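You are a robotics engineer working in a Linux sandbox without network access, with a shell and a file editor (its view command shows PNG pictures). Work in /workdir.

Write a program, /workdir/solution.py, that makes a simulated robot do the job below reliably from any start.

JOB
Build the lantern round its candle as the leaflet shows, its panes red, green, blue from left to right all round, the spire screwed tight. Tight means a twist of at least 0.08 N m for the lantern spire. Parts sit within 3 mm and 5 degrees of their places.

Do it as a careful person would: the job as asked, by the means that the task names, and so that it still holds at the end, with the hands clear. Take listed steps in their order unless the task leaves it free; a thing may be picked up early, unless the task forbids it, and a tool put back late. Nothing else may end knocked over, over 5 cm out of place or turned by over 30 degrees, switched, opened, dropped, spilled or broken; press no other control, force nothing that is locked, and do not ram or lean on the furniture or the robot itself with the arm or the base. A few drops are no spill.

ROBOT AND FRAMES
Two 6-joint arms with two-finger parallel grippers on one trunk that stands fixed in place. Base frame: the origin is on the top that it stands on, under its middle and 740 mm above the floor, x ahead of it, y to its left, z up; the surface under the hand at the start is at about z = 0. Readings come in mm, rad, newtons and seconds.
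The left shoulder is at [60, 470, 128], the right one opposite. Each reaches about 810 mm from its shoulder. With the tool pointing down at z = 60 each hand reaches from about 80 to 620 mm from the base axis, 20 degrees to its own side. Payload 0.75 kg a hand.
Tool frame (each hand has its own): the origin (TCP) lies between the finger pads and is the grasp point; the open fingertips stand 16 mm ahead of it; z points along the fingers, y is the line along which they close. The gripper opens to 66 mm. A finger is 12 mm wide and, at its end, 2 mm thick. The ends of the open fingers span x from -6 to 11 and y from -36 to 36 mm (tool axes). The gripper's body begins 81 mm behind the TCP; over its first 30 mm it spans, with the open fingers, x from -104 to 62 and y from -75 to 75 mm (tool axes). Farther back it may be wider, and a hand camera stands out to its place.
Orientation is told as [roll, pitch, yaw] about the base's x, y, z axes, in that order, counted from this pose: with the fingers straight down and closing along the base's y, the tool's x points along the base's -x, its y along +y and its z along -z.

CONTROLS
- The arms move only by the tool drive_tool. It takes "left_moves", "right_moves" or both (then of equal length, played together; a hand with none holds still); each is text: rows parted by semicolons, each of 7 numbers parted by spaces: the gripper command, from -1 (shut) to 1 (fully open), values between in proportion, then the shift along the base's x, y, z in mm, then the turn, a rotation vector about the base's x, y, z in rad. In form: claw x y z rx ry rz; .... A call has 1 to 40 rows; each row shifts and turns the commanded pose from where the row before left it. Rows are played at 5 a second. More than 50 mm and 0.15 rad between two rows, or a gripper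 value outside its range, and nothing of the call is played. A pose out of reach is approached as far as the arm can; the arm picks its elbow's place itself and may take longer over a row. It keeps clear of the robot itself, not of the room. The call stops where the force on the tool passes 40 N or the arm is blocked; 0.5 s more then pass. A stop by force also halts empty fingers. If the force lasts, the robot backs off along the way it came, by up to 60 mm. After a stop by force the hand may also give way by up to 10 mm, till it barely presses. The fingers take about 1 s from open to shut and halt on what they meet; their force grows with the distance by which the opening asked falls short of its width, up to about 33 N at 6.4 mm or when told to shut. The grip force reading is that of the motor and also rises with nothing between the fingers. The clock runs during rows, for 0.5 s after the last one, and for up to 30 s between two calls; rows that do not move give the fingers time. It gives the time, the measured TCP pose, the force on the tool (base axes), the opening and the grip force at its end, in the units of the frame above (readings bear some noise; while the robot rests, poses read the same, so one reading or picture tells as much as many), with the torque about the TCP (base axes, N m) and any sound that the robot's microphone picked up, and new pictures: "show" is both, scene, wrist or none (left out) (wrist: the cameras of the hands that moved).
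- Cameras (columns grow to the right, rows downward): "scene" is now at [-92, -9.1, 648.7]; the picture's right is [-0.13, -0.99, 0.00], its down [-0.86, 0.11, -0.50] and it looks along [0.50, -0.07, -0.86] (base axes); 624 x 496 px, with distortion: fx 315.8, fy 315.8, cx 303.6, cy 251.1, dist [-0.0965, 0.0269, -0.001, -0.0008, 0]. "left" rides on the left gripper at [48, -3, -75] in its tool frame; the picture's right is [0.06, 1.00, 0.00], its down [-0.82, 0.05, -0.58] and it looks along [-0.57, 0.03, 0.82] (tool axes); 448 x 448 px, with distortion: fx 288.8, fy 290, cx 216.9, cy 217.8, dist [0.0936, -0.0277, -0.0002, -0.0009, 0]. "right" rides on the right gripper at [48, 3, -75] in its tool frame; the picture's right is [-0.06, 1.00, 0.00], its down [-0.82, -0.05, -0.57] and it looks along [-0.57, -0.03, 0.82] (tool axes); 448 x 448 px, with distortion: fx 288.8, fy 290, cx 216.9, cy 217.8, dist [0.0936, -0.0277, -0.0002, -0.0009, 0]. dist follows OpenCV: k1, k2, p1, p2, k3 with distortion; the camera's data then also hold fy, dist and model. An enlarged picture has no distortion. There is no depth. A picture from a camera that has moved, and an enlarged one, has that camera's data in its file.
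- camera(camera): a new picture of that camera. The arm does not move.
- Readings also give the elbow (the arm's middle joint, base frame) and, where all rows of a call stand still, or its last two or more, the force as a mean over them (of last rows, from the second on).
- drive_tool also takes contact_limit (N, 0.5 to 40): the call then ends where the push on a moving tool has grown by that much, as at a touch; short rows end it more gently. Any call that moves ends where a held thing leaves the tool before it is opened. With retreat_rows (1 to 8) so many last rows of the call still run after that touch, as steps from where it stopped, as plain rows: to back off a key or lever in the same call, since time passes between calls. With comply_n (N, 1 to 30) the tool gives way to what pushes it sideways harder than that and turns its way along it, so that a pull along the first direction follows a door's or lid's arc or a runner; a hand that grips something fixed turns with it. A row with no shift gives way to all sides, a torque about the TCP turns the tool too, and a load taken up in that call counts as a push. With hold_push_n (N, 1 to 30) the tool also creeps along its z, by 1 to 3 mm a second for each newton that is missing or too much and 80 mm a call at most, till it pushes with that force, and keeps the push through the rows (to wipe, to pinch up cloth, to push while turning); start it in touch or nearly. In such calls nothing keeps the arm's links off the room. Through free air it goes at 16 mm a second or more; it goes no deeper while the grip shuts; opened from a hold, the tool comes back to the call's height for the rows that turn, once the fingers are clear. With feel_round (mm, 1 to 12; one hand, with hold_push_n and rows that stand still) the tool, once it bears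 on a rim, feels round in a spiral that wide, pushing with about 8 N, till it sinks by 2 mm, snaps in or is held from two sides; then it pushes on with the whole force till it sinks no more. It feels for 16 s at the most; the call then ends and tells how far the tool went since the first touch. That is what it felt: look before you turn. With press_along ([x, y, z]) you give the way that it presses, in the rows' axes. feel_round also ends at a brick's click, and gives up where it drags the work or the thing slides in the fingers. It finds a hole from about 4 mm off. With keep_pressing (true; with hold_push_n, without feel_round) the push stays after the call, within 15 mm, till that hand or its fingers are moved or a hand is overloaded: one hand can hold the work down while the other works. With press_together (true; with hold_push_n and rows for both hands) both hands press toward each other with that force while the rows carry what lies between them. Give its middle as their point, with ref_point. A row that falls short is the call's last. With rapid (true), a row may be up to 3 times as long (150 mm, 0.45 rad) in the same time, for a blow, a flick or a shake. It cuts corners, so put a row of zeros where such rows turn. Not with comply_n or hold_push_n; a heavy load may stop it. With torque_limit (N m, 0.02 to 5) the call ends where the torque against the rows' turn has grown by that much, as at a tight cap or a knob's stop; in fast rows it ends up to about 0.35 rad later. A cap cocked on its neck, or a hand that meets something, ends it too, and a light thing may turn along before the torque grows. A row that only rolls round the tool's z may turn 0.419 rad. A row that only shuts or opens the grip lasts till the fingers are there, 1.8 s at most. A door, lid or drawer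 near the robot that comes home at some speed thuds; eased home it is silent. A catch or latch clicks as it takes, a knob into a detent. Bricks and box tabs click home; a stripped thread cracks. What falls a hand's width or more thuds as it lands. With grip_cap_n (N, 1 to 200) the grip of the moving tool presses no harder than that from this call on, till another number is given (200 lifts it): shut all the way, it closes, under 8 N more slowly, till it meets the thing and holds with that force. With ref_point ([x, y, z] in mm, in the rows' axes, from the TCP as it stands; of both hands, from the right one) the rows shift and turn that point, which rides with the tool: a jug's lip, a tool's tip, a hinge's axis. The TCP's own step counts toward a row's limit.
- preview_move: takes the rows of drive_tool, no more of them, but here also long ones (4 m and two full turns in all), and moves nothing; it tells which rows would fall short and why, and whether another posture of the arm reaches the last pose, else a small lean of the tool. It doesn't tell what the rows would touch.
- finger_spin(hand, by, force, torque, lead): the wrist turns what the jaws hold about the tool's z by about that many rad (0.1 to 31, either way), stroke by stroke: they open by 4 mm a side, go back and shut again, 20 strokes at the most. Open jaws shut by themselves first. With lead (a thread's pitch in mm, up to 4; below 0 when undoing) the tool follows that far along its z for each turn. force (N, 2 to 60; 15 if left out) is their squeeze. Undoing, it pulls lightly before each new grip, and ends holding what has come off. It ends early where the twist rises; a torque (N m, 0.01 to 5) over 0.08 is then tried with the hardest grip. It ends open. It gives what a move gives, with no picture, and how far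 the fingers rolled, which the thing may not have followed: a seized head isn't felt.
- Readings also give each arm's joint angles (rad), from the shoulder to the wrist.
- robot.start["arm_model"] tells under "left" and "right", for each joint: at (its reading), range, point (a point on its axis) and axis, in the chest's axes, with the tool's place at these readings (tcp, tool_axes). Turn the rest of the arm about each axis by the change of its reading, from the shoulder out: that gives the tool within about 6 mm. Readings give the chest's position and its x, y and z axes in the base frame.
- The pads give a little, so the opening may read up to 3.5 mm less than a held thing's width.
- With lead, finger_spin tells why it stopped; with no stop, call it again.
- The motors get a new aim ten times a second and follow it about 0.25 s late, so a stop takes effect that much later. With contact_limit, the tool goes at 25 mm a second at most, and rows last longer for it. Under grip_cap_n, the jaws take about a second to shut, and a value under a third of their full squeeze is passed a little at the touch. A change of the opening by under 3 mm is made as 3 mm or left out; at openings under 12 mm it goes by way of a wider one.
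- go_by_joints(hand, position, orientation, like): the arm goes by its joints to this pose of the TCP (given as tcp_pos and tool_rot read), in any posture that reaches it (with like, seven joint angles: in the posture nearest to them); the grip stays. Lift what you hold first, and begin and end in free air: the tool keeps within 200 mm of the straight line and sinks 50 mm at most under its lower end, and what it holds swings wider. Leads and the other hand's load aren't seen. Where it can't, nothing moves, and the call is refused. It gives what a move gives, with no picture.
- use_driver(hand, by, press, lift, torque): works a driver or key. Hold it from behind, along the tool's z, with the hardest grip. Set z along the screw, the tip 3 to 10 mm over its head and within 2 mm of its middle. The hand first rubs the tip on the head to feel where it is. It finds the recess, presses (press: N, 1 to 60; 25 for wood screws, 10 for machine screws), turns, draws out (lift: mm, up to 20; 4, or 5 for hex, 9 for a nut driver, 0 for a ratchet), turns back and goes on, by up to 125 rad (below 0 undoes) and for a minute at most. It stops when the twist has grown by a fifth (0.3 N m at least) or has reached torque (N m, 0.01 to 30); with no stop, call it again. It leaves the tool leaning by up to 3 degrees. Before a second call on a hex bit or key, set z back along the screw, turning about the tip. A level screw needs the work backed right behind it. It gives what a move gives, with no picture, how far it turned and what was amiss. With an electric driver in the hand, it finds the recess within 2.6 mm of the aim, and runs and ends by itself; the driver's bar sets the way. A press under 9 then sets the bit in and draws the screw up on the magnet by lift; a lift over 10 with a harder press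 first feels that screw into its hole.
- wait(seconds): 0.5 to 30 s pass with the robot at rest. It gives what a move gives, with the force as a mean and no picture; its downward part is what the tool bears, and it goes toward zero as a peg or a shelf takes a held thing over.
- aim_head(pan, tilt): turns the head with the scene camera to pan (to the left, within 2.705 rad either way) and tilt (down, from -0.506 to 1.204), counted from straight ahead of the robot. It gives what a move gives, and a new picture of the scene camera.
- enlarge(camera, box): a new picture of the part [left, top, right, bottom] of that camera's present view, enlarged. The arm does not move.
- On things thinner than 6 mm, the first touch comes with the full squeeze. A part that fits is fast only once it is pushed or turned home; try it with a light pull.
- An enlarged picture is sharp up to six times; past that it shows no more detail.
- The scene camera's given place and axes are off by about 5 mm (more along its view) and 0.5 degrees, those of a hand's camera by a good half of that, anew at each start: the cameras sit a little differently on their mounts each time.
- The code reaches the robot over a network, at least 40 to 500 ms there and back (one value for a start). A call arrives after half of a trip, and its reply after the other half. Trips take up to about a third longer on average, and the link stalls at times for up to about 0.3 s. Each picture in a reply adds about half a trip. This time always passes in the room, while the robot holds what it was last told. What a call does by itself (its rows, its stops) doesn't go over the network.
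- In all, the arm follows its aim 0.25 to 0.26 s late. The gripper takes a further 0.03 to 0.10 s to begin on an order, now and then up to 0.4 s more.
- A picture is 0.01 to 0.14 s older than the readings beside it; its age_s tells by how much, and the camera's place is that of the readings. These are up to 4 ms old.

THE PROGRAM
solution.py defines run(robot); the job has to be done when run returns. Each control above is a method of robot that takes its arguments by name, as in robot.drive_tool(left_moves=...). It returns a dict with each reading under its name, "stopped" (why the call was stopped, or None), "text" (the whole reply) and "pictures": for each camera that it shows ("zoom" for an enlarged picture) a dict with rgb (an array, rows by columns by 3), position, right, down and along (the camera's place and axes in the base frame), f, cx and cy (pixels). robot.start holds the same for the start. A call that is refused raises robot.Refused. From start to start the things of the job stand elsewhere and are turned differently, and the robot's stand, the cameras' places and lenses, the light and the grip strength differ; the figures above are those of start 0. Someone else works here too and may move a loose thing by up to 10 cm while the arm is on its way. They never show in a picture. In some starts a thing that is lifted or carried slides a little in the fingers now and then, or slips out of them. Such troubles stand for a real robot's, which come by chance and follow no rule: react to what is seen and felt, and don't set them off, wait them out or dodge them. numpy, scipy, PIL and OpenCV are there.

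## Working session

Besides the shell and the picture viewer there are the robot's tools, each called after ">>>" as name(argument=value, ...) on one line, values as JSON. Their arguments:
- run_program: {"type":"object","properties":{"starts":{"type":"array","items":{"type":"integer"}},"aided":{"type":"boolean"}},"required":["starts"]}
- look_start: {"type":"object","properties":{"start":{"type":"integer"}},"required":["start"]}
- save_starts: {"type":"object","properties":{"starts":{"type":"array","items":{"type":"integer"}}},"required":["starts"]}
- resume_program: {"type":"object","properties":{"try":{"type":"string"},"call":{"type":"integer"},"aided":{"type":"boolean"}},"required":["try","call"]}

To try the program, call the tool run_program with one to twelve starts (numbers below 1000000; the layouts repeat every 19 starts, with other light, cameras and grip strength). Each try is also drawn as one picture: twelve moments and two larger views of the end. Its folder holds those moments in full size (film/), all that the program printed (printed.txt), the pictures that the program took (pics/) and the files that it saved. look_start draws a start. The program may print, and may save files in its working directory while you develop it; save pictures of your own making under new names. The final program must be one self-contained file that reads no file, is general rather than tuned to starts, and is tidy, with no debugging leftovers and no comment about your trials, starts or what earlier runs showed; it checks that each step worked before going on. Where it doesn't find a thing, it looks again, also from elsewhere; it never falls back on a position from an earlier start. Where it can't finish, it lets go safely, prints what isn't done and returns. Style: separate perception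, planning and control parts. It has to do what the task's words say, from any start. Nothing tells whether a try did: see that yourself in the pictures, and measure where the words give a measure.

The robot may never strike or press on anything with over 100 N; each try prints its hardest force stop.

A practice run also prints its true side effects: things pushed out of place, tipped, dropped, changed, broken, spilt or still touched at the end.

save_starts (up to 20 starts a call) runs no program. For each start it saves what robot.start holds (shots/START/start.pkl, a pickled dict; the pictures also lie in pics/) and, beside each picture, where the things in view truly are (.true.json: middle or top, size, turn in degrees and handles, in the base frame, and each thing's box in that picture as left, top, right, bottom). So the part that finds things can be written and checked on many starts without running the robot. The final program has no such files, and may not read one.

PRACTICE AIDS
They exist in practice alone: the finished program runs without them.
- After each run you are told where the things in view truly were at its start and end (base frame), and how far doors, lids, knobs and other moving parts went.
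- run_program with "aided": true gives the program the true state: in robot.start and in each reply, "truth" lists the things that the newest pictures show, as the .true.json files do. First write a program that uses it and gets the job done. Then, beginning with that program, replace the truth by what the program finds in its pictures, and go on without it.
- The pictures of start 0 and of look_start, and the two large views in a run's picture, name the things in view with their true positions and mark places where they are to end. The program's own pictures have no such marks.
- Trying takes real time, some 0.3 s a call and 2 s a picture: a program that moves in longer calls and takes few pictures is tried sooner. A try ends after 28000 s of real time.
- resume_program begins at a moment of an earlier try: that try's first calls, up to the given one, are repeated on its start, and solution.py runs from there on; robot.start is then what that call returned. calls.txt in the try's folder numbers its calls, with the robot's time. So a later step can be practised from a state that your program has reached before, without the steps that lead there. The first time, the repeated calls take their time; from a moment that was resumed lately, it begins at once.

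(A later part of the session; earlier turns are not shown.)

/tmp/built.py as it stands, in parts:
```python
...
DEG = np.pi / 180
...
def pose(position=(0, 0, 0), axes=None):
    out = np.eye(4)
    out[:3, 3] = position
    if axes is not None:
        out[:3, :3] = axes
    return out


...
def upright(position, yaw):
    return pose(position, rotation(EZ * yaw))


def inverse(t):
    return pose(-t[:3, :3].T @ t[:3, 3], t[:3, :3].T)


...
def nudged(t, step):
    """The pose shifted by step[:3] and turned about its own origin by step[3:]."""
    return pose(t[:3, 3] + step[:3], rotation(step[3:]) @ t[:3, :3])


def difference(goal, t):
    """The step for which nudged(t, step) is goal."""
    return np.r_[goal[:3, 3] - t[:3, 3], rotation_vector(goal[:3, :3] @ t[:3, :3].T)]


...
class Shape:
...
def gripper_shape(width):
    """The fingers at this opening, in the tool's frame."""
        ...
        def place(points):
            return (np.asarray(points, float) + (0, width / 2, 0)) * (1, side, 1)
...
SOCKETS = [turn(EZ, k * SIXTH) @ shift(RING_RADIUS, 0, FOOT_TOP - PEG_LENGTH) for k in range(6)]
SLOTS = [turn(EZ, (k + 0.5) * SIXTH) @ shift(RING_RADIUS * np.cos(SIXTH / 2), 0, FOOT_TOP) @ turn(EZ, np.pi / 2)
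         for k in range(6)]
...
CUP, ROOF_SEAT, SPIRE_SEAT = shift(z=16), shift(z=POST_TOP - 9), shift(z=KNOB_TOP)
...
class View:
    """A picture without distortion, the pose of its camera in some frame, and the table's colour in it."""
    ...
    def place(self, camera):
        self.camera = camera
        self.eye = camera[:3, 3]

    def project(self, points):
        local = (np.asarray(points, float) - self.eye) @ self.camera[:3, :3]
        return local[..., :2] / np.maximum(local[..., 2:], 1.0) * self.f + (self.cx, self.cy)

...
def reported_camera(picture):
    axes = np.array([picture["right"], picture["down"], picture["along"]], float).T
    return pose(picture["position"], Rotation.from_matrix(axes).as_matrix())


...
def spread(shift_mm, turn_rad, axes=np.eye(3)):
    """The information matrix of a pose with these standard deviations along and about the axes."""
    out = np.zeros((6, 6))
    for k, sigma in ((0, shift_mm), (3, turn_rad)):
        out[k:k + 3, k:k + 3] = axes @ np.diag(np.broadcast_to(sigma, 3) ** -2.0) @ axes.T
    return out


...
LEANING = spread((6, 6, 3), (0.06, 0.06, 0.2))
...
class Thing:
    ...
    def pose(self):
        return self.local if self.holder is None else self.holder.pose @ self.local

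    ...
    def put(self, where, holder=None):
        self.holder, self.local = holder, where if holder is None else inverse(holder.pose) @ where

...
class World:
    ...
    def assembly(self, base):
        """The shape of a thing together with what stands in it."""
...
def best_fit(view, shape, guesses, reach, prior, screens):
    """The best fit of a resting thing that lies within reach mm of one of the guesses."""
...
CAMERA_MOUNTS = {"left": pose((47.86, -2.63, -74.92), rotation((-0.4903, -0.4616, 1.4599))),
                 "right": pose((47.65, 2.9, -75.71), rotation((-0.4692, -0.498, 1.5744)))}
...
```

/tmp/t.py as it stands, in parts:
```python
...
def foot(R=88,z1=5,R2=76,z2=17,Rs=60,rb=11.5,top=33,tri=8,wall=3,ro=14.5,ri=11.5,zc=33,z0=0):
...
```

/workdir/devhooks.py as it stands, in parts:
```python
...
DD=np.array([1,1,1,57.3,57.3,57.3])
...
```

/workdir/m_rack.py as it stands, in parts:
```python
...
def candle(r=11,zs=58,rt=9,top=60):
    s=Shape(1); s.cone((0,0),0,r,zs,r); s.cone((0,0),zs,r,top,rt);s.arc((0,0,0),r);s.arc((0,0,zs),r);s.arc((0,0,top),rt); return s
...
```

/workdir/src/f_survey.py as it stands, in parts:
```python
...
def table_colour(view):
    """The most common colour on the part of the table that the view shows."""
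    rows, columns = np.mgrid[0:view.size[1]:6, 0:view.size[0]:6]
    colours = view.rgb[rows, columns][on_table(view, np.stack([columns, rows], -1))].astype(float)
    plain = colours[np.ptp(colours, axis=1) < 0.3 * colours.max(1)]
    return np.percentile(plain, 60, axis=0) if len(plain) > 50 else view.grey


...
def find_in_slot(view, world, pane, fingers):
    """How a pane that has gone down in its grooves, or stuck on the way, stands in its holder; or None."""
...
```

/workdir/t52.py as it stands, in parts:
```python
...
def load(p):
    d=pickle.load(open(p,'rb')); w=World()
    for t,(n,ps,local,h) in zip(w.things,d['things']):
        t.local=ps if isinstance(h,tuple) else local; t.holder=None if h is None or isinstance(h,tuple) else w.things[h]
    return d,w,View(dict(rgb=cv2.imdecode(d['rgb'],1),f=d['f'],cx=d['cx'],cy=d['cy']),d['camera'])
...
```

View /workdir/view/a.png

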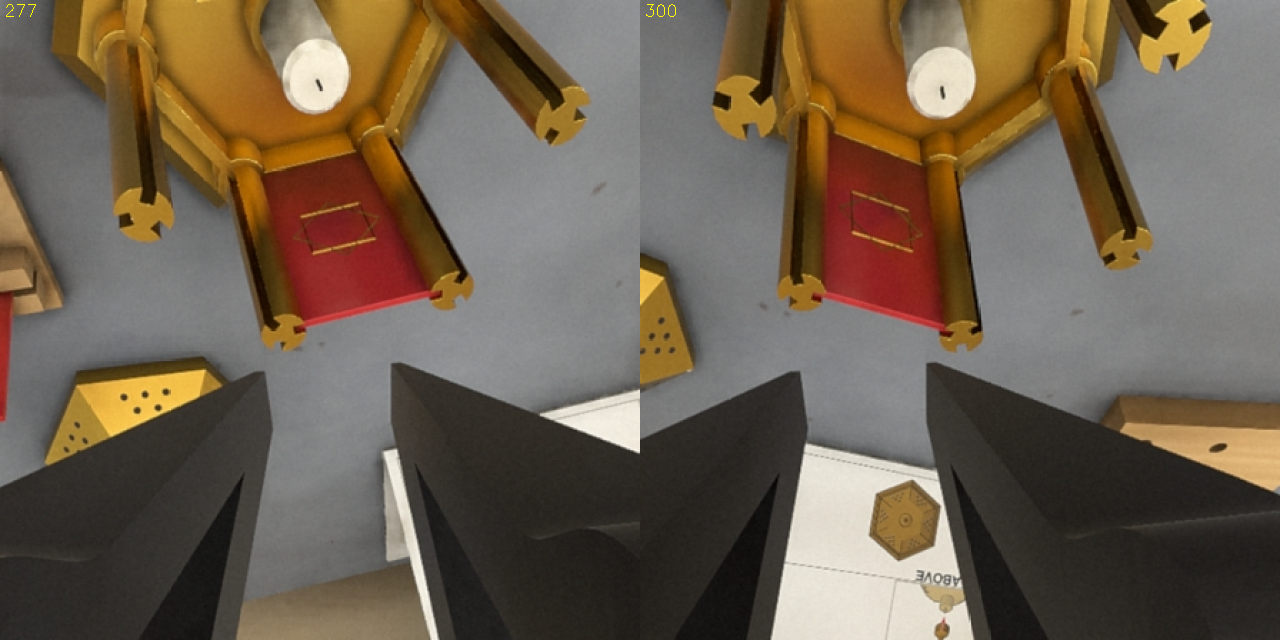

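```bash
cd /workdir && cat src/e_world.py | sed -n 1,221p; cat t52.py | head -40; sed -n '/^def plan_face_view/,/^def /p' src/k_grasps.py
```

```text
from c_parts import *
from d_fit import *
# =============================================================================
# Perception: what is known about the things on the table
# =============================================================================

PANE_COLOURS = ("red", "green", "blue")
ROUND = 12
SURE, CERTAIN = 0.55, 0.74
SWAY = np.array([1, 1, 1, 50, 50, 50])
TABLE = np.array([[-110, -585], [640, 585]])
NEAR_BY = spread((10, 10, 1.5), (0.015, 0.015, 0.2))
LEANING = spread((6, 6, 3), (0.06, 0.06, 0.2))


class Trouble(Exception):
    """A step did not work."""


class Thing:
    """Its pose is kept relative to what carries it: a rack, the foot, a hand or nothing.

    slide is how far it may slide down between the fingers while it is carried.
    """

    def __init__(self, name, shape, symmetry, colour, slide=24.0):
        self.name, self.shape, self.symmetry, self.colour = name, shape, symmetry, colour
        self.slide = slide
        self.holder = self.local = None
        self.misses, self.last_yaw = [], 0.0

    @property
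    def known(self):
        return self.local is not None and getattr(self.holder, "known", True)

    @property
    def pose(self):
        return self.local if self.holder is None else self.holder.pose @ self.local

    @property
    def centre(self):
        """The middle of its axis, in its own frame."""
        return EZ * self.shape.bounds[:, 2].mean()

    @property
    def middle(self):
        return apply(self.pose, self.centre)

    @property
    def large(self):
        return np.ptp(self.shape.bounds, axis=0).max() > 130

    @property
    def lying(self):
        return lean(self.pose) > 45 * DEG

    def resting(self, yaw, tipped=0.0):
        """Its pose on the table when it is tipped by that angle towards yaw."""
        turned = turn(EZ, yaw)
        if tipped:
            turned = turned @ turn(EY, tipped) @ turn(EZ, np.pi / 2 if self.name == "pane" else 0.0)
        return shift(z=-apply(turned, self.shape.corners)[:, 2].min()) @ turned

    def settled(self, where):
        """The pose of rest on the table that is nearest to the given one."""
        if lean(where) < 20 * DEG:
            where = upright(where[:3, 3], heading(where[:3, 0]))
        return shift(z=-apply(where, self.shape.corners)[:, 2].min()) @ where

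    def put(self, where, holder=None):
        self.holder, self.local = holder, where if holder is None else inverse(holder.pose) @ where

    def forget(self):
        """Notes that it is not where it was thought to be."""
        if self.known:
            self.misses.append(self.middle)
            self.last_yaw = heading(self.pose[:3, 0])
        self.holder = self.local = None

    def likes(self, where):
        """The poses in which the thing looks the same as in the given one."""
        return [where @ turn(EZ, angle) for angle in np.arange(self.symmetry) * 2 * np.pi / self.symmetry]


class World:
    def __init__(self):
        self.foot = Thing("foot", FOOT, 6, "warm")
        self.candle = Thing("candle", CANDLE, ROUND, "white")
        self.posts = [Thing("post", POST, 3, "warm", slide=42.0) for _ in range(6)]
        self.panes = [Thing("pane", PANE, 2, colour) for colour in 2 * PANE_COLOURS]
        self.roof = Thing("roof", ROOF, 6, "warm")
        self.spire = Thing("spire", SPIRE, ROUND, "warm")
        self.post_rack = Thing("post rack", POST_RACK, 2, "warm")
        self.pane_rack = Thing("pane rack", PANE_RACK, 2, "warm")
        self.leaflet = Thing("leaflet", LEAFLET, 1, "white")
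        self.things = [self.leaflet, self.pane_rack, self.foot, self.post_rack, self.roof, self.spire, self.candle,
                       *self.posts, *self.panes]
        for part, place in zip(self.posts + self.panes, RACK_PLACES["post"] + RACK_PLACES["pane"]):
            part.holder, part.local = self.rack_of(part), place

    def known(self, without=()):
        return [thing for thing in self.things if thing.known and thing not in without]

    def ground(self, thing):
        """What the thing may have come to rest on. Only parts that are carried can fall on something."""
        bases = [self.foot, self.post_rack, self.pane_rack]
        return Ground([base for base in bases if base.known and thing.misses and thing not in [*bases, self.leaflet]])

    def load_of(self, holder):
        return [thing for thing in self.things if thing.holder is holder and thing.local is not None]

    def rack_of(self, part):
        return {"post": self.post_rack, "pane": self.pane_rack}.get(part.name)

    def free(self, base, places):
        """Those places in a rack or the foot in which nothing stands."""
        return [place for place in places
                if all(np.linalg.norm((place - part.local)[:3, 3]) > 10 for part in self.load_of(base))]

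    def homes(self, part):
        """The things that have places made for the part, each with those that are free."""
        homes = [(self.foot, FOOT_PLACES.get(part.name, [])), (self.rack_of(part), RACK_PLACES.get(part.name, []))]
        return [(base, self.free(base, places)) for base, places in homes if self.free(base, places)]

    def firm_load(self, base):
        """All that stands in a thing. The roof has play, so it counts only while the lantern is searched for."""
        return [thing for thing in self.load_of(base) if thing is not self.roof or not base.known]

    def assembly(self, base):
        """The shape of a thing together with what stands in it."""
        load = self.firm_load(base)
        if not load:
            return base.shape
        shape = Shape()
        shape.include(base.shape, np.eye(4))
        for thing in load:
            shape.include(thing.shape, thing.local, 0.3)
        return shape

    def screens(self, thing):
        """What may hide the thing and its load."""
        return [(STAND, np.eye(4), 3.0)] + [(other.shape, other.pose, 0.0 if other is thing.holder else 1.0)
                                            for other in self.known([thing, *self.firm_load(thing)])]


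class Ground:
    """The heights of the table and of the low things on it, on which a fallen part may rest."""

    CELL = 2.0
    TIPS = [np.eye(3)] + [rotation(polar(2 * DEG, angle)) for angle in np.arange(8) * np.pi / 4]

    def __init__(self, bases):
        self.heights = np.zeros(self.cells(TABLE[1])[::-1] + 1, np.float32)
        solids = [apply(base.pose, solid[-1]) for base in bases for solid in base.shape.solids]
        for corners in sorted(solids, key=lambda corners: corners[:, 2].max()):
            cv2.fillConvexPoly(self.heights, cv2.convexHull(self.cells(corners)), corners[:, 2].max())

    def cells(self, points):
        return np.round((np.clip(points[..., :2], *TABLE) - TABLE[0]) / self.CELL).astype(np.int32)

    def under(self, points):
        cells = self.cells(points)
        return self.heights[cells[..., 1], cells[..., 0]]

    def bears(self, thing, where):
        return self.under(apply(where, thing.shape.skin)).any()

    def settle(self, thing, where):
        """The pose that the thing tips into from the given one while its middle sinks straight down."""
        middle, axes = apply(where, thing.centre), where[:3, :3]
        for _ in range(16):
            tried = np.array(self.TIPS) @ axes
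            skins = (thing.shape.skin - thing.centre) @ tried.transpose(0, 2, 1)
            heights = (self.under(skins + middle) - skins[..., 2]).max(1)
            best = np.argmin(heights - 0.1 * np.eye(len(tried))[0])
            middle[2], axes = heights[best], tried[best]
            if best == 0:
                break
        return pose(middle, axes) @ pose(-thing.centre)


def best_fit(view, shape, guesses, reach, prior, screens):
    """The best fit of a resting thing that lies within reach mm of one of the guesses."""
    grain = np.clip(np.ptp(shape.bounds, axis=0)[:3 if lean(guesses[0]) > 45 * DEG else 2].max() / 100, 0.5, 3.0)
    guesses = best_guesses(view, shape, guesses, reach, screens, grain, count=min(4, 1 + len(guesses) // 3))
    fits = [fit([view], shape, guess, prior, 2 * grain + 0.08 * reach, screens) for guess in guesses]
    best = max(fits, key=lambda found: found.support)
    return fit([view], shape, best.pose, prior, 1.5 * grain, screens, anchor=guesses[fits.index(best)])


def variants(thing, where, turned):
    """The pose, turned by up to that many degrees either way; a post's grooves may face anywhere."""
    axis = pose(apply(where, thing.centre))
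    yaws = np.arange(-(turned // 5), turned // 5 + 1) * 5 if lean(where) > 45 * DEG or thing.symmetry in (2, 6) else [0]
    rolls = np.arange(-60, 60, 12) if thing.name == "post" and turned else [0]
    return [axis @ turn(EZ, yaw * DEG) @ inverse(axis) @ where @ turn(EZ, roll * DEG) for yaw in yaws for roll in rolls]


def find_near(view, world, thing, screens, reach, turned, prior=NEAR_BY):
    """The best fit of a resting thing that may be off by reach mm and turned by that many degrees."""
    guesses = variants(thing, thing.pose, turned)
    return best_fit(view, world.assembly(thing), guesses, reach, prior, world.screens(thing) + screens)


def find_in_hand(view, part, arm, screens, stray):
    """The best fit of a held part, which may have slid along the pads or turned between them.

    The range of the search grows with stray, which is 1 for a small slide.
    """
    tool, screens = arm.pose, [arm.fingers(), *screens]
    pad = tool @ pose(PAD)
    prior = spread((3, 1.0, 4), (0.015, 0.08, 0.015 if part.name == "pane" else 0.1), tool[:3, :3])
    rolls = (0, -15, 15) if part.name in ("post", "roof") and stray > 1 else (0,)
    pivoted = [pad @ turn(EY, angle * DEG) @ inverse(pad) @ part.pose @ turn(EZ, roll * DEG)
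               for angle in np.arange(-15 * stray, 15 * stray + 1, 1.5) for roll in rolls]
    slides = np.array([(x, 0, z) for x in np.arange(-6 - 3 * stray, 7 + 3 * stray, 1.5)
                       for z in np.arange(-9 - 3 * stray, part.slide + 4 * stray, 1.5)]) @ tool[:3, :3].T
    guesses = [part.pose, *best_shifts(view, part.shape, pivoted, slides, screens, 8 * stray)]
    fits = [fit([view], part.shape, guess, prior, 1.5, screens) for guess in guesses]
    best = max(fits, key=lambda found: found.support - 0.002 * np.linalg.norm(difference(found.pose, part.pose) * SWAY))
    return fit([view], part.shape, best.pose, prior, 1.0, screens)
"""dev: seat check hypotheses on saved views"""
import sys,glob,pickle,json,re; sys.path[:0]=['/workdir','/workdir/src']
from m_job import *
LOOSE=spread((10,10,3),(0.06,0.06,0.2))
def hyp(view,w,part,screens):
    screens=w.screens(part)+screens; out=[]
    for h,prior in ((0,NEAR_BY),(9,LOOSE),(18,LOOSE)):
        f=best_fit(view,part.shape,[shift(z=h)@part.pose],4.0 if not h else 6,prior,screens); out.append((f.support,(apply(f.pose,part.centre)-part.middle)))
    return out
def fmt(o): return '  '.join('%.2f %s'%(s,np.round(d).astype(int)) for s,d in o)
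def load(p):
    d=pickle.load(open(p,'rb')); w=World()
    for t,(n,ps,local,h) in zip(w.things,d['things']):
        t.local=ps if isinstance(h,tuple) else local; t.holder=None if h is None or isinstance(h,tuple) else w.things[h]
    return d,w,View(dict(rgb=cv2.imdecode(d['rgb'],1),f=d['f'],cx=d['cx'],cy=d['cy']),d['camera'])
def raw(run,n):
    j=json.load(open(f'runs/{run}/pics/{n}_zoom.json')); j['rgb']=cv2.imread(f'runs/{run}/pics/{n}_zoom.png')[...,::-1]; return View(j,reported_camera(j))

import f_survey
f_survey.show=lambda v,s,f,tag,b: print('    ',tag,'sup %.2f n %d'%(f.support,f.count),np.round(difference(f.pose,b)*DD,1))
for run,n,m in (('079_start1002',1,2),('079_start1002',9,10),('078_start1002',56,57),('078_start1002',62,63)):
    d,w,v=load(f'runs/{run}/ov/{n:03d}.pkl'); d2,w2,_=load(f'runs/{run}/ov/{m:03d}.pkl'); v.grey=table_colour(v)
    p=w.things[[t.known and np.allclose(t.pose,d2['before']) for t in w2.things].index(True)]; tool,width=d['tools'][1]; fingers=[(gripper_shape(width),tool,1.0)]
    f=find_near(v,w,w.foot,fingers,12,0,LEANING); print(run,n,'frame %.2f'%f.support,np.round(difference(f.pose,w.foot.pose)*DD,1))
    find_in_slot(v,w,p,fingers)
def plan_face_view(planner, pane):
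    """A tool pose from which the camera sees the face of a standing pane."""
    arm, target = planner.arm, apply(pane.pose, (0, 0, 0.7 * PANE_HEIGHT))
    options = []
    for way, tilt, roll in product(np.arange(12) * 30, (24, 36, 48), np.arange(12) * 30):
        axes = (turn(polar(1, way * DEG), tilt * DEG) @ turn(EZ, roll * DEG))[:3, :3] @ FINGERS_DOWN
        if abs(axes @ PAST_FINGERS @ pane.pose[:3, 1]) > 0.56:
            tool = pose(target - axes @ (arm.mount[:3, 3] + 250 * PAST_FINGERS), axes)
            options.append((tilt / 40, [tool], tool))
    return planner.choose(options, hand_boxes(arm.width), TRAVEL_GAP)[0]


def plan_slide(world, post_arm, pane_arm, movable):
```

```bash
cd /workdir && cat src/d_fit.py; sed -n '/^def picture/,/^def /p' dev.py
```

```text
from b_shape import *
# =============================================================================
# Perception: fitting a model to the edges in pictures
# =============================================================================


LINEAR_LIGHT = ((np.arange(256) / 255) ** 2.2).astype(np.float32)
FAINT_EDGE, CLEAR_EDGE = 0.02, 0.08
USUAL_GREY = np.full(3, 115.0)


class View:
    """A picture without distortion, the pose of its camera in some frame, and the table's colour in it."""

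    def __init__(self, picture, camera=None, grey=USUAL_GREY):
        rgb = np.ascontiguousarray(picture["rgb"])
        self.f, self.cx, self.cy = picture["f"], picture["cx"], picture["cy"]
        if picture.get("dist") is not None:
            lens = np.array([[self.f, 0, self.cx], [0, picture["fy"], self.cy], [0, 0, 1]])
            plain = np.array([[self.f, 0, self.cx], [0, self.f, self.cy], [0, 0, 1]])
            maps = cv2.initUndistortRectifyMap(lens, np.asarray(picture["dist"], float), None, plain,
                                               rgb.shape[1::-1], cv2.CV_32FC1)
            rgb = cv2.remap(rgb, *maps, cv2.INTER_CUBIC, borderMode=cv2.BORDER_REPLICATE)
        self.rgb = rgb
        self.size = np.array(rgb.shape[1::-1])
        self.grey, self.gain = grey, float(USUAL_GREY.mean() / grey.mean())
        self.light = cv2.GaussianBlur(LINEAR_LIGHT[rgb], (0, 0), 0.7) * self.gain ** 2.2
        self.place(reported_camera(picture) if camera is None else camera)

    def place(self, camera):
        self.camera = camera
        self.eye = camera[:3, 3]

    def project(self, points):
        local = (np.asarray(points, float) - self.eye) @ self.camera[:3, :3]
        return local[..., :2] / np.maximum(local[..., 2:], 1.0) * self.f + (self.cx, self.cy)

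    def rays(self, pixels):
        flat = (np.asarray(pixels, float) - (self.cx, self.cy)) / self.f
        return unit(np.concatenate([flat, np.ones_like(flat[..., :1])], -1)) @ self.camera[:3, :3].T

    def at_height(self, pixels, z):
        rays = self.rays(pixels)
        return self.eye + rays * (z - self.eye[2]) / rays[..., 2:]

    def contains(self, pixels, border=3):
        return ((pixels >= border) & (pixels <= self.size - 1 - border)).all(-1)

    def sample(self, pixels):
        pixels = pixels.astype(np.float32)
        return cv2.remap(self.light, pixels[..., 0], pixels[..., 1], cv2.INTER_LINEAR,
                         borderMode=cv2.BORDER_REPLICATE)


def reported_camera(picture):
    axes = np.array([picture["right"], picture["down"], picture["along"]], float).T
    return pose(picture["position"], Rotation.from_matrix(axes).as_matrix())


def frame(lens, camera, points, border):
    """The part of a camera's picture that holds the points and a border in mm; all of it without points."""
    size = np.array(lens["rgb"].shape[1::-1])
    if points is None:
        return (0, 0, *size)
    local = apply(inverse(camera), points)
    depth = np.maximum(local[:, 2:], 20.0)
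    flat = np.clip(local[:, :2] / depth, -1.2, 1.2)
    pixels = flat * (1 + lens["dist"][0] * (flat ** 2).sum(1, keepdims=True)) * lens["f"] + (lens["cx"], lens["cy"])
    pad = border * lens["f"] / depth
    low, high = np.clip((pixels - pad).min(0), 0, size), np.clip((pixels + pad).max(0), 0, size)
    side = np.minimum(np.maximum(high - low, max(size.min() / 6, 0.6 * (high - low).max())), size)
    low = np.clip((low + high - side) / 2, 0, size - side)
    return (*low, *(low + side))


class Outline:
    """The edges of a shape that a view shows, and the steps of colour found near them."""

    def __init__(self, view, shape, where, screens=()):
        self.view = view
        eye = apply(inverse(where), view.eye)
        points, tangents, weights = shape.edges(eye)
        placed = apply(where, points)
        pixels = view.project(placed)
        along = view.project(apply(where, points + 0.1 * tangents)) - pixels
        scale = view.f / np.linalg.norm(placed - view.eye, axis=1)
        keep = view.contains(pixels) & (np.linalg.norm(along, axis=1) > 0.015 * scale)
        keep[keep] = ~shape.hides(eye, points[keep], -0.12)
        for screen, screen_pose, margin in screens:
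            local = inverse(screen_pose)
            keep[keep] = ~screen.hides(apply(local, view.eye), apply(local, placed[keep]), margin)
        self.keep = keep
        self.points, self.weights = points[keep], weights[keep]
        self.pixels, self.scale = pixels[keep], scale[keep]
        self.along = unit(along[keep])
        self.normals = self.along[:, ::-1] * (1, -1)

    def search(self, reach):
        """Keeps the clearest few steps of colour within reach pixels of each edge point."""
        reach = int(np.clip(np.ceil(reach), 2, 40))
        across = np.arange(-reach - 2, reach + 3)
        line = self.pixels[:, None] + across[None, :, None] * self.normals[:, None]
        colours = sum(self.view.sample(line + side * self.along[:, None]) for side in (-1.5, 0, 1.5)) / 3
        slope = np.linalg.norm(colours[:, 2:] - colours[:, :-2], axis=2) / 2
        before, middle, after = slope[:, :-2], slope[:, 1:-1], slope[:, 2:]
        contrast = middle / (colours[:, 2:-2].max(2) + 0.03)
        peaks = np.where((middle >= before) & (middle > after), contrast, 0)
        best = np.argsort(-peaks, axis=1)[:, :4]
        before, middle, after, peaks = (np.take_along_axis(a, best, 1) for a in (before, middle, after, peaks))
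        fine = 0.5 * (before - after) / np.minimum(before - 2 * middle + after, -1e-9)
        self.offsets = best - reach + np.clip(fine, -0.5, 0.5)
        self.strength = np.clip((peaks - FAINT_EDGE) / (CLEAR_EDGE - FAINT_EDGE), 0, 1)

    def match(self, where, tolerance):
        """Residuals in pixels, their trust (0 to 1) and their derivatives by a step of the pose."""
        view = self.view
        placed = apply(where, self.points)
        moved = ((view.project(placed) - self.pixels) * self.normals).sum(1)
        gaps = self.offsets - moved[:, None]
        trust = self.strength * np.clip(1 - (gaps / tolerance) ** 2, 0, 1) ** 2
        best = trust.argmax(1)[:, None]
        local = (placed - view.eye) @ view.camera[:3, :3]
        depthwise = -(self.normals * local[:, :2]).sum(1) / local[:, 2]
        by_shift = np.c_[self.normals, depthwise] * (view.f / local[:, 2:]) @ view.camera[:3, :3].T
        jacobian = np.c_[by_shift, np.cross(placed - where[:3, 3], by_shift)]
        return np.take_along_axis(gaps, best, 1)[:, 0], np.take_along_axis(trust, best, 1)[:, 0], jacobian


class Fit:
    """A fitted pose, with the share and the number of edge points that bear it out."""

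    def __init__(self, where, support, count, information):
        self.pose, self.support, self.count, self.information = where, support, count, information


def spread(shift_mm, turn_rad, axes=np.eye(3)):
    """The information matrix of a pose with these standard deviations along and about the axes."""
    out = np.zeros((6, 6))
    for k, sigma in ((0, shift_mm), (3, turn_rad)):
        out[k:k + 3, k:k + 3] = axes @ np.diag(np.broadcast_to(sigma, 3) ** -2.0) @ axes.T
    return out


def fit(views, shape, guess, prior, reach, screens=(), anchor=None):
    """Refines a pose whose edges lie within reach mm of those in the views."""
    where = guess
    anchor = guess if anchor is None else anchor
    result = Fit(guess, 0.0, 0, prior)
    for stage in (reach, 0.5 * reach, 0.2 * reach, 0.0):
        outlines = [o for o in (Outline(v, shape, where, screens) for v in views) if len(o.points)]
        if not outlines:
            return result
        tolerances = [max(1.5, max(stage, 0.25) * np.median(o.scale)) for o in outlines]
        for outline, tolerance in zip(outlines, tolerances):
            outline.search(tolerance)
        for _ in range(4):
            information, pull = prior.copy(), prior @ difference(anchor, where)
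            information[3:, 3:] += 1e8 * shape.turned * np.outer(where[:3, 2], where[:3, 2])
            agree = total = count = 0.0
            for outline, tolerance in zip(outlines, tolerances):
                gaps, trust, jacobian = outline.match(where, tolerance)
                weights = trust * outline.weights / (0.5 * tolerance) ** 2
                information += jacobian.T @ (jacobian * weights[:, None])
                pull += jacobian.T @ (weights * gaps)
                agree += outline.weights @ (trust > 0.15)
                total += outline.weights.sum()
                count += (trust > 0.15).sum()
            where = nudged(where, np.linalg.solve(information, pull))
        result = Fit(where, agree / total, int(count), information)
    return result


class EdgeMaps:
    """For each of twelve directions, how clearly each cell of a shrunk view lies on an edge with that normal."""

    def __init__(self, view, where, grain):
        self.shrink = max(1.0, grain * view.f / np.linalg.norm(where - view.eye))
        small = cv2.resize(view.rgb, None, fx=1 / self.shrink, fy=1 / self.shrink, interpolation=cv2.INTER_AREA)
        small = cv2.GaussianBlur(small.astype(np.float32), (0, 0), 0.6) * view.gain
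        gx, gy = (cv2.Sobel(small, cv2.CV_32F, *order) / 8 for order in ((1, 0), (0, 1)))
        xx, yy, xy = (gx * gx).sum(2), (gy * gy).sum(2), (gx * gy).sum(2)
        normal = 0.5 * np.arctan2(2 * xy, xx - yy)
        clear = np.clip(np.sqrt(xx + yy) / (small.max(2) + 60) / 0.05 - 0.2, 0, 1)
        maps = [clear * (np.cos(normal - np.float32(k * np.pi / 12)) ** 8 - 0.3) for k in range(12)]
        self.maps = np.array([cv2.GaussianBlur(m, (0, 0), 0.7) for m in maps])

    def cells(self, pixels):
        return np.round((pixels + 0.5) / self.shrink - 0.5).astype(int)

    @staticmethod
    def directions(outline):
        return np.round(np.arctan2(outline.normals[:, 1], outline.normals[:, 0]) * 12 / np.pi).astype(int) % 12


def best_guesses(view, shape, guesses, reach, screens=(), grain=1.0, count=1, normal=EZ):
    """Slides each guess by up to reach mm in a plane; gives those that meet the most edges."""
    edges = EdgeMaps(view, apply(guesses[0], shape.points.mean(0)), grain)
    steps = int(np.ceil(reach / grain))
    steps = min(steps, int(np.ceil(reach * view.f / np.linalg.norm(guesses[0][:3, 3] - view.eye) / edges.shrink)) + 1)
    maps = np.pad(edges.maps, ((0, 0), (steps + 2,) * 2, (steps + 2,) * 2))
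    side = 2 * steps + 1
    ranked = []
    for guess in guesses:
        outline = Outline(view, shape, guess, screens)
        if len(outline.points) < 10:
            continue
        score = np.zeros((side, side), np.float32)
        cells = edges.cells(outline.pixels) + 2
        for (column, row), k, weight in zip(cells, edges.directions(outline), outline.weights):
            score += weight * maps[k, row:row + side, column:column + side]
        row, column = np.unravel_index(score.argmax(), score.shape)
        middle = apply(guess, outline.points.mean(0)) - view.eye
        ray = view.rays(view.project(view.eye + middle) + edges.shrink * np.array([column - steps, row - steps]))
        slid = pose(ray * (middle @ normal) / (ray @ normal) - middle) @ guess
        ranked.append((score.max() / (outline.weights.sum() + 10), slid))
    ranked.sort(key=lambda entry: -entry[0])
    return [where for _, where in ranked[:count]] or guesses[:1]


def best_shifts(view, shape, guesses, shifts, screens, count):
    """Of all guesses with all shifts, some that meet the most edges and are not alike."""
    edges = EdgeMaps(view, apply(guesses[0], shape.points.mean(0)), 0.6)
    maps = np.pad(edges.maps, ((0, 0), (1, 1), (1, 1)))
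    ranked = []
    for guess in guesses:
        outline = Outline(view, shape, guess, screens)
        cells = edges.cells(view.project(apply(guess, outline.points) + shifts[:, None])) + 1
        cells = np.clip(cells, 0, np.array(maps.shape[:0:-1]) - 1)
        scores = maps[edges.directions(outline), cells[..., 1], cells[..., 0]] @ outline.weights
        ranked += [(scores[k] / (outline.weights.sum() + 10), pose(shifts[k]) @ guess) for k in np.argsort(-scores)[:8]]
    chosen = []
    for _, where in sorted(ranked, key=lambda entry: -entry[0]):
        if all(np.abs(apply(where, shape.bounds) - apply(other, shape.bounds)).max() > 2.5 for other in chosen):
            chosen.append(where)
            if len(chosen) == count:
                break
    return chosen
def picture(f):
    p=json.load(open(f[:-4]+'.json')); p['rgb']=cv2.imread(f)[...,::-1].copy(); return p
def plot(series,title='',size=(300,220),line=True):
```

```bash
cd /workdir && cat > t53.py <<'EOF'
"""dev: replay a raw face view of an unlogged run"""
import sys,json; sys.path[:0]=['/workdir','/workdir/src']
from m_job import *
import f_survey
f_survey.show=lambda v,s,f,tag,b: print('    ',tag,'sup %.2f n %d'%(f.support,f.count),np.round(difference(f.pose,b)*DD,1))
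def raw(run,n):
    j=json.load(open(f'runs/{run}/pics/{n}_zoom.json')); j['rgb']=cv2.imread(f'runs/{run}/pics/{n}_zoom.png')[...,::-1]; return View(j,reported_camera(j))
rng=np.random.default_rng(0)
for n in (277,300):
    v=raw('087_start1029',n); v.grey=table_colour(v); w=World(); w.foot.put(upright((165,-16,0),-177*DEG))
    for p,s in zip(w.posts,SOCKETS): p.holder,p.local=w.foot,s
    w.candle.holder,w.candle.local=w.foot,CUP
    pane=w.panes[0]; pane.holder=w.foot; pane.local=max(SLOTS,key=lambda s:(w.foot.pose@s)[0,3])
    best=None
    for k in range(25):
        g=nudged(w.foot.pose,rng.normal(size=6)*(3,3,8,.04,.04,.04))
        f=best_fit(v,w.assembly(w.foot),[g],40,spread(15,.1),[(gripper_shape(24),v.camera@inverse(CAMERA_MOUNTS['right']),4.0)])
        if best is None or f.support>best.support: best=f
    print(n,'frame',best.support,np.round(difference(best.pose,w.foot.pose)*DD,1))
    cam=w.foot.pose@inverse(best.pose)@v.camera
    for k in range(6):
        v.place(nudged(cam,rng.normal(size=6)*(1,1,1.5,.004,.004,.004)*(k>0)))
        fingers=[(gripper_shape(24),v.camera@inverse(CAMERA_MOUNTS['right']),1.0)]
        loc=find_in_slot(v,w,pane,fingers); print('  ->',None if loc is None else np.round(difference(loc,pane.local)*DD,1))
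EOF
python t53.py 2>&1 | cut -c1-130
```

```text
277 frame 0.31145076421949375 [  7.6 -10.9   9.7  -6.8  -0.1   1.1]
     face 0 0.32 0.59 sup 0.20 n 16 [1.7 0.7 0.3 0.2 0.5 8.2]
     face 9 0.21 0.59 sup 0.43 n 67 [-2.5 -3.   8.9 -1.2  1.6 12.4]
     face 20 0.23 0.64 sup 0.41 n 74 [-5.7 -3.  14.8 -0.3  1.6  7.7]
     face 35 0.27 0.69 sup 0.41 n 106 [-11.   -6.5  38.2   1.3  -1.2  -7.4]
  -> None
     face 0 0.46 0.65 sup 0.34 n 26 [ 3.3 -1.9  0.3 -0.   0.4 14.4]
     face 9 0.27 0.62 sup 0.51 n 49 [-0.2  2.3  8.2  0.8 -0.3  7.3]
     face 20 0.17 0.56 sup 0.38 n 76 [-9.7 -2.4 21.5 -0.8  0.4  9.2]
     face 35 0.26 0.69 sup 0.39 n 105 [-9.5 -5.4 37.8  0.5 -0.8 -8. ]
  -> [-3.2  2.2  0.3 -0.  -0.3 14.4]
     face 0 0.22 0.61 sup 0.10 n 7 [ 5.6  1.5  0.  -0.   0.   4.9]
     face 9 0.29 0.72 sup 0.41 n 79 [ 4.  -6.8  8.9  0.3 -0.7 12.5]
     face 20 0.20 0.57 sup 0.46 n 82 [-2.3 -0.6 16.5  1.1 -0.8 15.4]
     face 35 0.22 0.73 sup 0.30 n 53 [-6.4 -4.3 34.8 -0.1 -0.6 -1.2]
  -> None
     face 0 0.42 0.66 sup 0.30 n 23 [ 4.2  0.8  0.3  0.1  0.4 12. ]
     face 9 0.30 0.64 sup 0.54 n 52 [ 2.2  0.1  8.7  0.4  0.3 13.4]
     face 20 0.18 0.55 sup 0.42 n 82 [-4.8 -1.6 17.   0.1 -0.3 13.8]
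     face 35 0.30 0.72 sup 0.41 n 119 [-11.5  -7.1  37.8   0.3  -0.3   4.1]
  -> None
     face 0 0.30 0.62 sup 0.18 n 15 [ 2.7  0.3 -0.  -0.1 -0.1  5.1]
     face 9 0.33 0.68 sup 0.51 n 53 [ 3.1  0.1  7.7 -0.4  0.3 13.1]
     face 20 0.22 0.63 sup 0.40 n 73 [-2.9 -2.2 14.2 -0.7  1.   9. ]
     face 35 0.29 0.75 sup 0.38 n 83 [-9.8 -8.6 33.1 -1.9  0.3  6. ]
  -> None
     face 0 0.30 0.63 sup 0.18 n 15 [3.5 1.8 0.2 0.  0.2 7.6]
     face 9 0.37 0.74 sup 0.49 n 49 [ 4.2  0.4  7.3 -0.5  0.1 13.9]
     face 20 0.22 0.63 sup 0.39 n 74 [-9.2 -5.  20.5 -0.7  0.3  6.8]
     face 35 0.28 0.70 sup 0.41 n 76 [-6.2 -4.9 36.6  0.8 -1.  -6.3]
  -> None
300 frame 0.34882520010327905 [  8.8 -13.4 -12.9  -1.3  -5.3   2.7]
     face 0 0.17 0.18 sup 0.34 n 19 [ 0.5  0.2 -0.1  0.   0.  -1.5]
     face 9 0.02 0.18 sup 0.49 n 77 [-6.  -4.3  7.1 -1.5  1.4 -3.5]
     face 20 0.08 0.33 sup 0.52 n 92 [-5.6 -8.5 20.  -1.1  1.   7.7]
     face 35 0.15 0.49 sup 0.45 n 94 [-7.4 -7.7 39.6 -4.5  1.5  2.7]
  -> None
     face 0 0.17 0.18 sup 0.34 n 29 [-2.3 -0.8  0.1  0.3  0.7 -1.7]
     face 9 0.10 0.48 sup 0.33 n 35 [ 8.3 -2.9  9.2 -0.1 -0.5  3.1]
     face 20 0.07 0.33 sup 0.46 n 85 [-4.9 -9.5 18.  -1.8  1.3 10.3]
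     face 35 0.13 0.47 sup 0.44 n 98 [-9.8 -8.4 40.9 -4.2  0.9  1.3]
  -> None
     face 0 0.16 0.16 sup 0.38 n 21 [ 0.3  1.  -0.1  0.   0.  -1.4]
     face 9 0.00 0.07 sup 0.42 n 89 [-10.1  -0.5  12.3  -0.8   1.5   8.5]
     face 20 0.08 0.33 sup 0.50 n 94 [-6.2 -8.6 20.  -1.1  1.1  7. ]
     face 35 0.14 0.48 sup 0.45 n 98 [-8.9 -8.  40.8 -3.6  0.4  1.5]
  -> None
     face 0 0.17 0.20 sup 0.31 n 26 [ 0.4 -0.8  0.1 -0.  -0.  -2. ]
     face 9 0.00 0.08 sup 0.39 n 81 [-9.7 -1.2 12.2 -1.1  2.   9.8]
     face 20 0.07 0.32 sup 0.50 n 93 [-6.2 -8.1 23.  -0.2  0.7  6.9]
     face 35 0.21 0.60 sup 0.41 n 67 [ 2.7 -3.6 36.2 -0.4 -0.   8.8]
  -> None
     face 0 0.17 0.18 sup 0.35 n 29 [-0.3 -0.3  0.   0.   0.  -2. ]
     face 9 0.01 0.17 sup 0.36 n 52 [-5.5  1.4 10.8  1.4 -0.1 -6.4]
     face 20 0.08 0.34 sup 0.51 n 93 [-6.  -9.1 18.9 -2.1  2.2  8. ]
     face 35 0.15 0.49 sup 0.45 n 94 [-9.  -8.3 39.8 -4.8  1.7  1.9]
  -> None
     face 0 0.17 0.18 sup 0.33 n 27 [ 0.8  0.3  0.1 -0.1 -0.2 -1.3]
     face 9 0.00 0.07 sup 0.38 n 80 [-9.9 -0.4 11.8 -0.5  0.7  8.1]
     face 20 0.09 0.35 sup 0.51 n 92 [-4.2 -8.  17.5 -1.4  1.7  8.8]
     face 35 0.14 0.48 sup 0.45 n 98 [-8.3 -7.7 40.8 -3.6  0.2  1.6]
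  -> None
```

```bash
cd /workdir && python - <<'EOF'
s=open('t53.py').read()
a=s.index("    best=None"); b=s.index("    print(n,'frame'")
s=s[:a]+'''    P={277:([(143,215),(283,332),(451,291),(562,115),(316,76)],[(168,-75,129),(218,-43,129),(214,16,129),(162,44,129),(165,-16,76)]),
       300:([(104,105),(161,291),(322,335),(486,248),(535,35),(304,81)],[(168,-75,129),(218,-43,129),(214,16,129),(162,44,129),(111,12,129),(165,-16,76)])}[n]
    px,X=np.array(P[0])*v.size.max()/640,np.array(P[1],float)
    from scipy.optimize import least_squares
    c0=v.camera.copy()
    def res(x): v.place(nudged(c0,x)); return np.r_[(v.project(X)-px).ravel(),x[3:]*5]
    x=least_squares(res,np.zeros(6)).x; print(np.abs(res(x)).max(),x*DD)
    best=best_fit(v,w.assembly(w.foot),[w.foot.pose],10,LEANING,[(gripper_shape(24),v.camera@inverse(CAMERA_MOUNTS['right']),4.0)])
'''+s[b:]
s=s.replace("range(6):","range(8 if n==277 else 2):")
open('t53.py','w').write(s)
EOF
python t53.py 2>&1 | cut -c1-110
```

```text
1.8145050048433973 [-13.35  15.45   2.02   3.44   3.16  -2.06]
277 frame 0.275087175513367 [ 1.1 -1.2 -1.9 -0.5  0.1  0.3]
     face 0 0.47 0.47 sup 0.38 n 32 [ 3.  -0.3  0.3  0.1  0.3  0.7]
     face 9 0.05 0.44 sup 0.20 n 43 [-2.7  4.4  8.7 -1.5  0.8  7.7]
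     face 20 0.08 0.43 sup 0.33 n 90 [-5.   7.5 20.1 -0.5  0.9 -5.9]
     face 35 0.07 0.39 sup 0.31 n 81 [-7.5  7.4 33.6 -0.2  2.5 -9.1]
  -> [-3.   0.4  0.3 -0.1 -0.3  0.7]
     face 0 0.44 0.46 sup 0.35 n 30 [ 2.4 -2.2  0.2  0.1  0.  -0.8]
     face 9 0.05 0.42 sup 0.21 n 64 [-1.2  5.4  7.1 -2.5  1.2  7.3]
     face 20 0.02 0.22 sup 0.25 n 32 [13.7  6.8 18.5  0.8 -1.  11.2]
     face 35 0.07 0.43 sup 0.29 n 86 [ -9.6   6.8  34.7  -1.5   1.8 -10.8]
  -> None
     face 0 0.45 0.47 sup 0.36 n 31 [ 2.2 -2.3  0.1  0.1  0.2 -0.6]
     face 9 0.05 0.44 sup 0.18 n 41 [-2.4  4.4  8.3 -1.5  0.8  7.9]
     face 20 0.08 0.43 sup 0.32 n 89 [-5.   7.5 20.2 -0.6  0.9 -5.9]
     face 35 0.07 0.41 sup 0.32 n 83 [ -9.2   6.9  36.6  -0.4   2.  -10.6]
  -> [-2.1  2.4  0.1 -0.1 -0.2 -0.6]
     face 0 0.38 0.45 sup 0.31 n 26 [ 1.7 -2.6  0.1  0.   0.1 -0.4]
     face 9 0.06 0.46 sup 0.20 n 41 [-2.1  2.8  8.5 -0.3 -0.4  9.4]
     face 20 0.02 0.24 sup 0.21 n 18 [ 9.7  5.  21.3  0.4 -0.9  8.7]
     face 35 0.08 0.43 sup 0.29 n 87 [-9.   7.1 35.7 -0.7  0.7 -9.9]
  -> None
     face 0 0.45 0.49 sup 0.34 n 19 [-0.7 -1.9  0.  -0.  -0.  -0.7]
     face 9 0.05 0.44 sup 0.19 n 40 [-2.2  6.4  8.9  1.6 -0.5 11.1]
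     face 20 0.09 0.43 sup 0.33 n 91 [-5.5  7.5 20.1 -0.3  1.  -6. ]
     face 35 0.08 0.37 sup 0.41 n 89 [-4.1  8.  35.2  0.2 -0.6 -7.3]
  -> None
     face 0 0.37 0.38 sup 0.36 n 31 [ 1.7  2.4 -0.  -0.1 -0.2 -0.8]
     face 9 0.04 0.42 sup 0.18 n 27 [-2.6  5.   9.   0.6  0.2  4.7]
     face 20 0.09 0.44 sup 0.32 n 90 [-5.4  7.5 20.1 -0.3  1.  -5.8]
     face 35 0.07 0.35 sup 0.40 n 90 [ -3.2   7.1  36.    0.3  -0.8 -10. ]
  -> None
     face 0 0.48 0.46 sup 0.40 n 33 [ 2.7 -2.5  0.2  0.1  0.1  0.2]
     face 9 0.07 0.53 sup 0.18 n 38 [-3.1  1.2  9.3  1.  -0.3  5.6]
     face 20 0.08 0.43 sup 0.33 n 85 [-4.4  9.1 22.4  0.5  1.9 -3.1]
     face 35 0.11 0.41 sup 0.46 n 132 [ -3.6   8.6  31.8   0.4   0.3 -11.2]
  -> [-2.6  2.6  0.1 -0.1 -0.1  0.2]
     face 0 0.48 0.46 sup 0.40 n 34 [ 1.5 -1.9  0.5  0.4  0.5 -2.4]
     face 9 0.05 0.43 sup 0.21 n 41 [-3.   4.3  8.9 -2.1  1.3  3.7]
     face 20 0.11 0.50 sup 0.32 n 82 [-4.2  9.7 19.1  0.1  0.5 -0.3]
     face 35 0.06 0.35 sup 0.39 n 88 [-2.8  7.7 35.3  0.3 -0.7 -9.4]
  -> [-1.4  2.   0.4 -0.4 -0.5 -2.4]
2.1226412791549762 [-18.36  16.12   1.27   2.99   2.19  -2.04]
300 frame 0.24245873648264088 [ 1.4  0.3 -3.3 -0.3  1.1  0.2]
     face 0 0.45 0.51 sup 0.33 n 27 [ 2.4 -0.4  0.   0.   0.1  0.1]
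     face 9 0.10 0.46 sup 0.36 n 67 [-4.9  0.7  8.5 -4.1  3.7 13. ]
     face 20 0.15 0.49 sup 0.47 n 112 [ 4.6  8.6 19.2 -0.9 -2.  -1.8]
     face 35 0.12 0.49 sup 0.36 n 92 [-10.2   3.7  33.2   0.2   2.2 -10.3]
  -> [-2.4  0.5  0.1 -0.  -0.1  0.1]
     face 0 0.35 0.40 sup 0.32 n 28 [-2.6  2.5  0.3  0.3  0.5 -1.7]
     face 9 0.08 0.48 sup 0.24 n 57 [-3.8  6.2  9.   0.2  0.3  5.4]
     face 20 0.14 0.48 sup 0.45 n 108 [ 3.4  9.4 18.8 -1.4 -0.8  2.5]
     face 35 0.13 0.48 sup 0.40 n 119 [-9.5  2.6 39.3 -0.2 -1.7 -5.7]
  -> None
```

```bash
cd /workdir && grep -n "SOCKETS =\|SLOTS =" src/*.py; sed -i 's/-177\*DEG/-147*DEG/' t53.py; python t53.py 2>&1 | cut -c1-110
```

```text
src/c_parts.py:169:SOCKETS = [turn(EZ, k * SIXTH) @ shift(RING_RADIUS, 0, FOOT_TOP - PEG_LENGTH) for k in range(6)]
src/c_parts.py:170:SLOTS = [turn(EZ, (k + 0.5) * SIXTH) @ shift(RING_RADIUS * np.cos(SIXTH / 2), 0, FOOT_TOP) @ turn(EZ, np.pi / 2)
1.8145050048433973 [-13.35  15.45   2.02   3.44   3.16  -2.06]
277 frame 0.8979898553447312 [ 1.9 -1.7 -1.3 -1.4 -0.5 -1. ]
     face 0 0.79 0.88 sup 0.67 n 56 [ 0.3 -0.5  0.3  0.  -0.2 -0. ]
     face 9 0.79 0.80 sup 0.89 n 102 [-4.2 -1.4  6.1 -0.1 -0.6 -0.1]
     face 20 0.51 0.88 sup 0.51 n 119 [-4.3  2.4 12.5  0.  -0.1 -9.4]
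     face 35 0.16 0.57 sup 0.36 n 73 [-1.  -6.8 36.  -0.5 -0.9 -0. ]
  -> [ 4.3 -1.1  6.1  0.4  0.4 -0.1]
     face 0 0.79 0.88 sup 0.67 n 57 [ 0.3 -0.4  0.3  0.  -0.2 -0. ]
     face 9 0.79 0.80 sup 0.89 n 102 [-4.2 -1.4  6.1 -0.1 -0.6 -0.1]
     face 20 0.51 0.88 sup 0.51 n 120 [-4.3  2.4 12.4  0.1 -0.2 -9.4]
     face 35 0.15 0.54 sup 0.37 n 65 [ 0.8 -6.4 35.4 -0.6 -0.3  5.1]
  -> [ 4.3 -1.1  6.1  0.4  0.4 -0.1]
     face 0 0.79 0.88 sup 0.67 n 57 [ 0.3 -0.5  0.3  0.  -0.3 -0. ]
     face 9 0.79 0.80 sup 0.89 n 102 [-4.2 -1.4  6.  -0.1 -0.6 -0.1]
     face 20 0.50 0.88 sup 0.50 n 118 [-4.3  2.4 12.4  0.1 -0.2 -9.5]
     face 35 0.15 0.55 sup 0.37 n 65 [ 0.6 -6.5 35.6 -0.6 -0.2  5.1]
  -> [ 4.3 -1.1  6.1  0.4  0.4 -0.1]
     face 0 1.11 0.86 sup 0.99 n 86 [-1.3 -0.8  0.8  0.   0.5  0.1]
  -> [ 1.6 -0.   0.8 -0.3 -0.4  0.1]
     face 0 0.79 0.88 sup 0.67 n 57 [ 0.3 -0.4  0.3  0.  -0.2 -0. ]
     face 9 0.79 0.80 sup 0.89 n 102 [-4.2 -1.4  6.  -0.1 -0.6 -0.1]
     face 20 0.52 0.88 sup 0.52 n 122 [-4.3  2.4 12.4  0.1 -0.2 -9.5]
     face 35 0.14 0.54 sup 0.35 n 63 [ 0.6 -6.6 35.7 -0.6 -0.4  5.1]
  -> [ 4.3 -1.1  6.   0.4  0.4 -0.1]
     face 0 1.12 0.86 sup 1.00 n 86 [-1.3 -0.7  0.8  0.   0.5  0.1]
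  -> [ 1.5 -0.1  0.8 -0.3 -0.4  0.1]
     face 0 1.11 0.86 sup 0.99 n 86 [-1.3 -0.9  0.8  0.   0.5  0.1]
  -> [ 1.6 -0.   0.8 -0.3 -0.4  0.1]
     face 0 0.79 0.89 sup 0.67 n 56 [ 0.3 -0.5  0.3  0.  -0.3 -0. ]
     face 9 0.80 0.80 sup 0.89 n 102 [-4.2 -1.4  6.1 -0.1 -0.6 -0.1]
     face 20 0.51 0.87 sup 0.51 n 119 [-4.2  2.3 12.5 -0.  -0.1 -9.3]
     face 35 0.16 0.57 sup 0.36 n 73 [-0.6 -6.7 35.8 -0.5 -1.   0.1]
  -> [ 4.3 -1.1  6.1  0.4  0.4 -0.1]
2.1226412791549762 [-18.36  16.12   1.27   2.99   2.19  -2.04]
300 frame 0.9010922330097095 [ 2.8 -2.8  0.2 -1.7 -1.3 -0.9]
     face 0 1.12 0.85 sup 1.00 n 87 [-0.9 -0.2  0.6 -0.2  0.  -0. ]
  -> [ 0.9 -0.3  0.6  0.2 -0.2 -0. ]
     face 0 1.12 0.86 sup 1.00 n 86 [-0.9 -0.3  0.6 -0.2  0.  -0. ]
  -> [ 0.9 -0.3  0.6  0.2 -0.1 -0. ]
```

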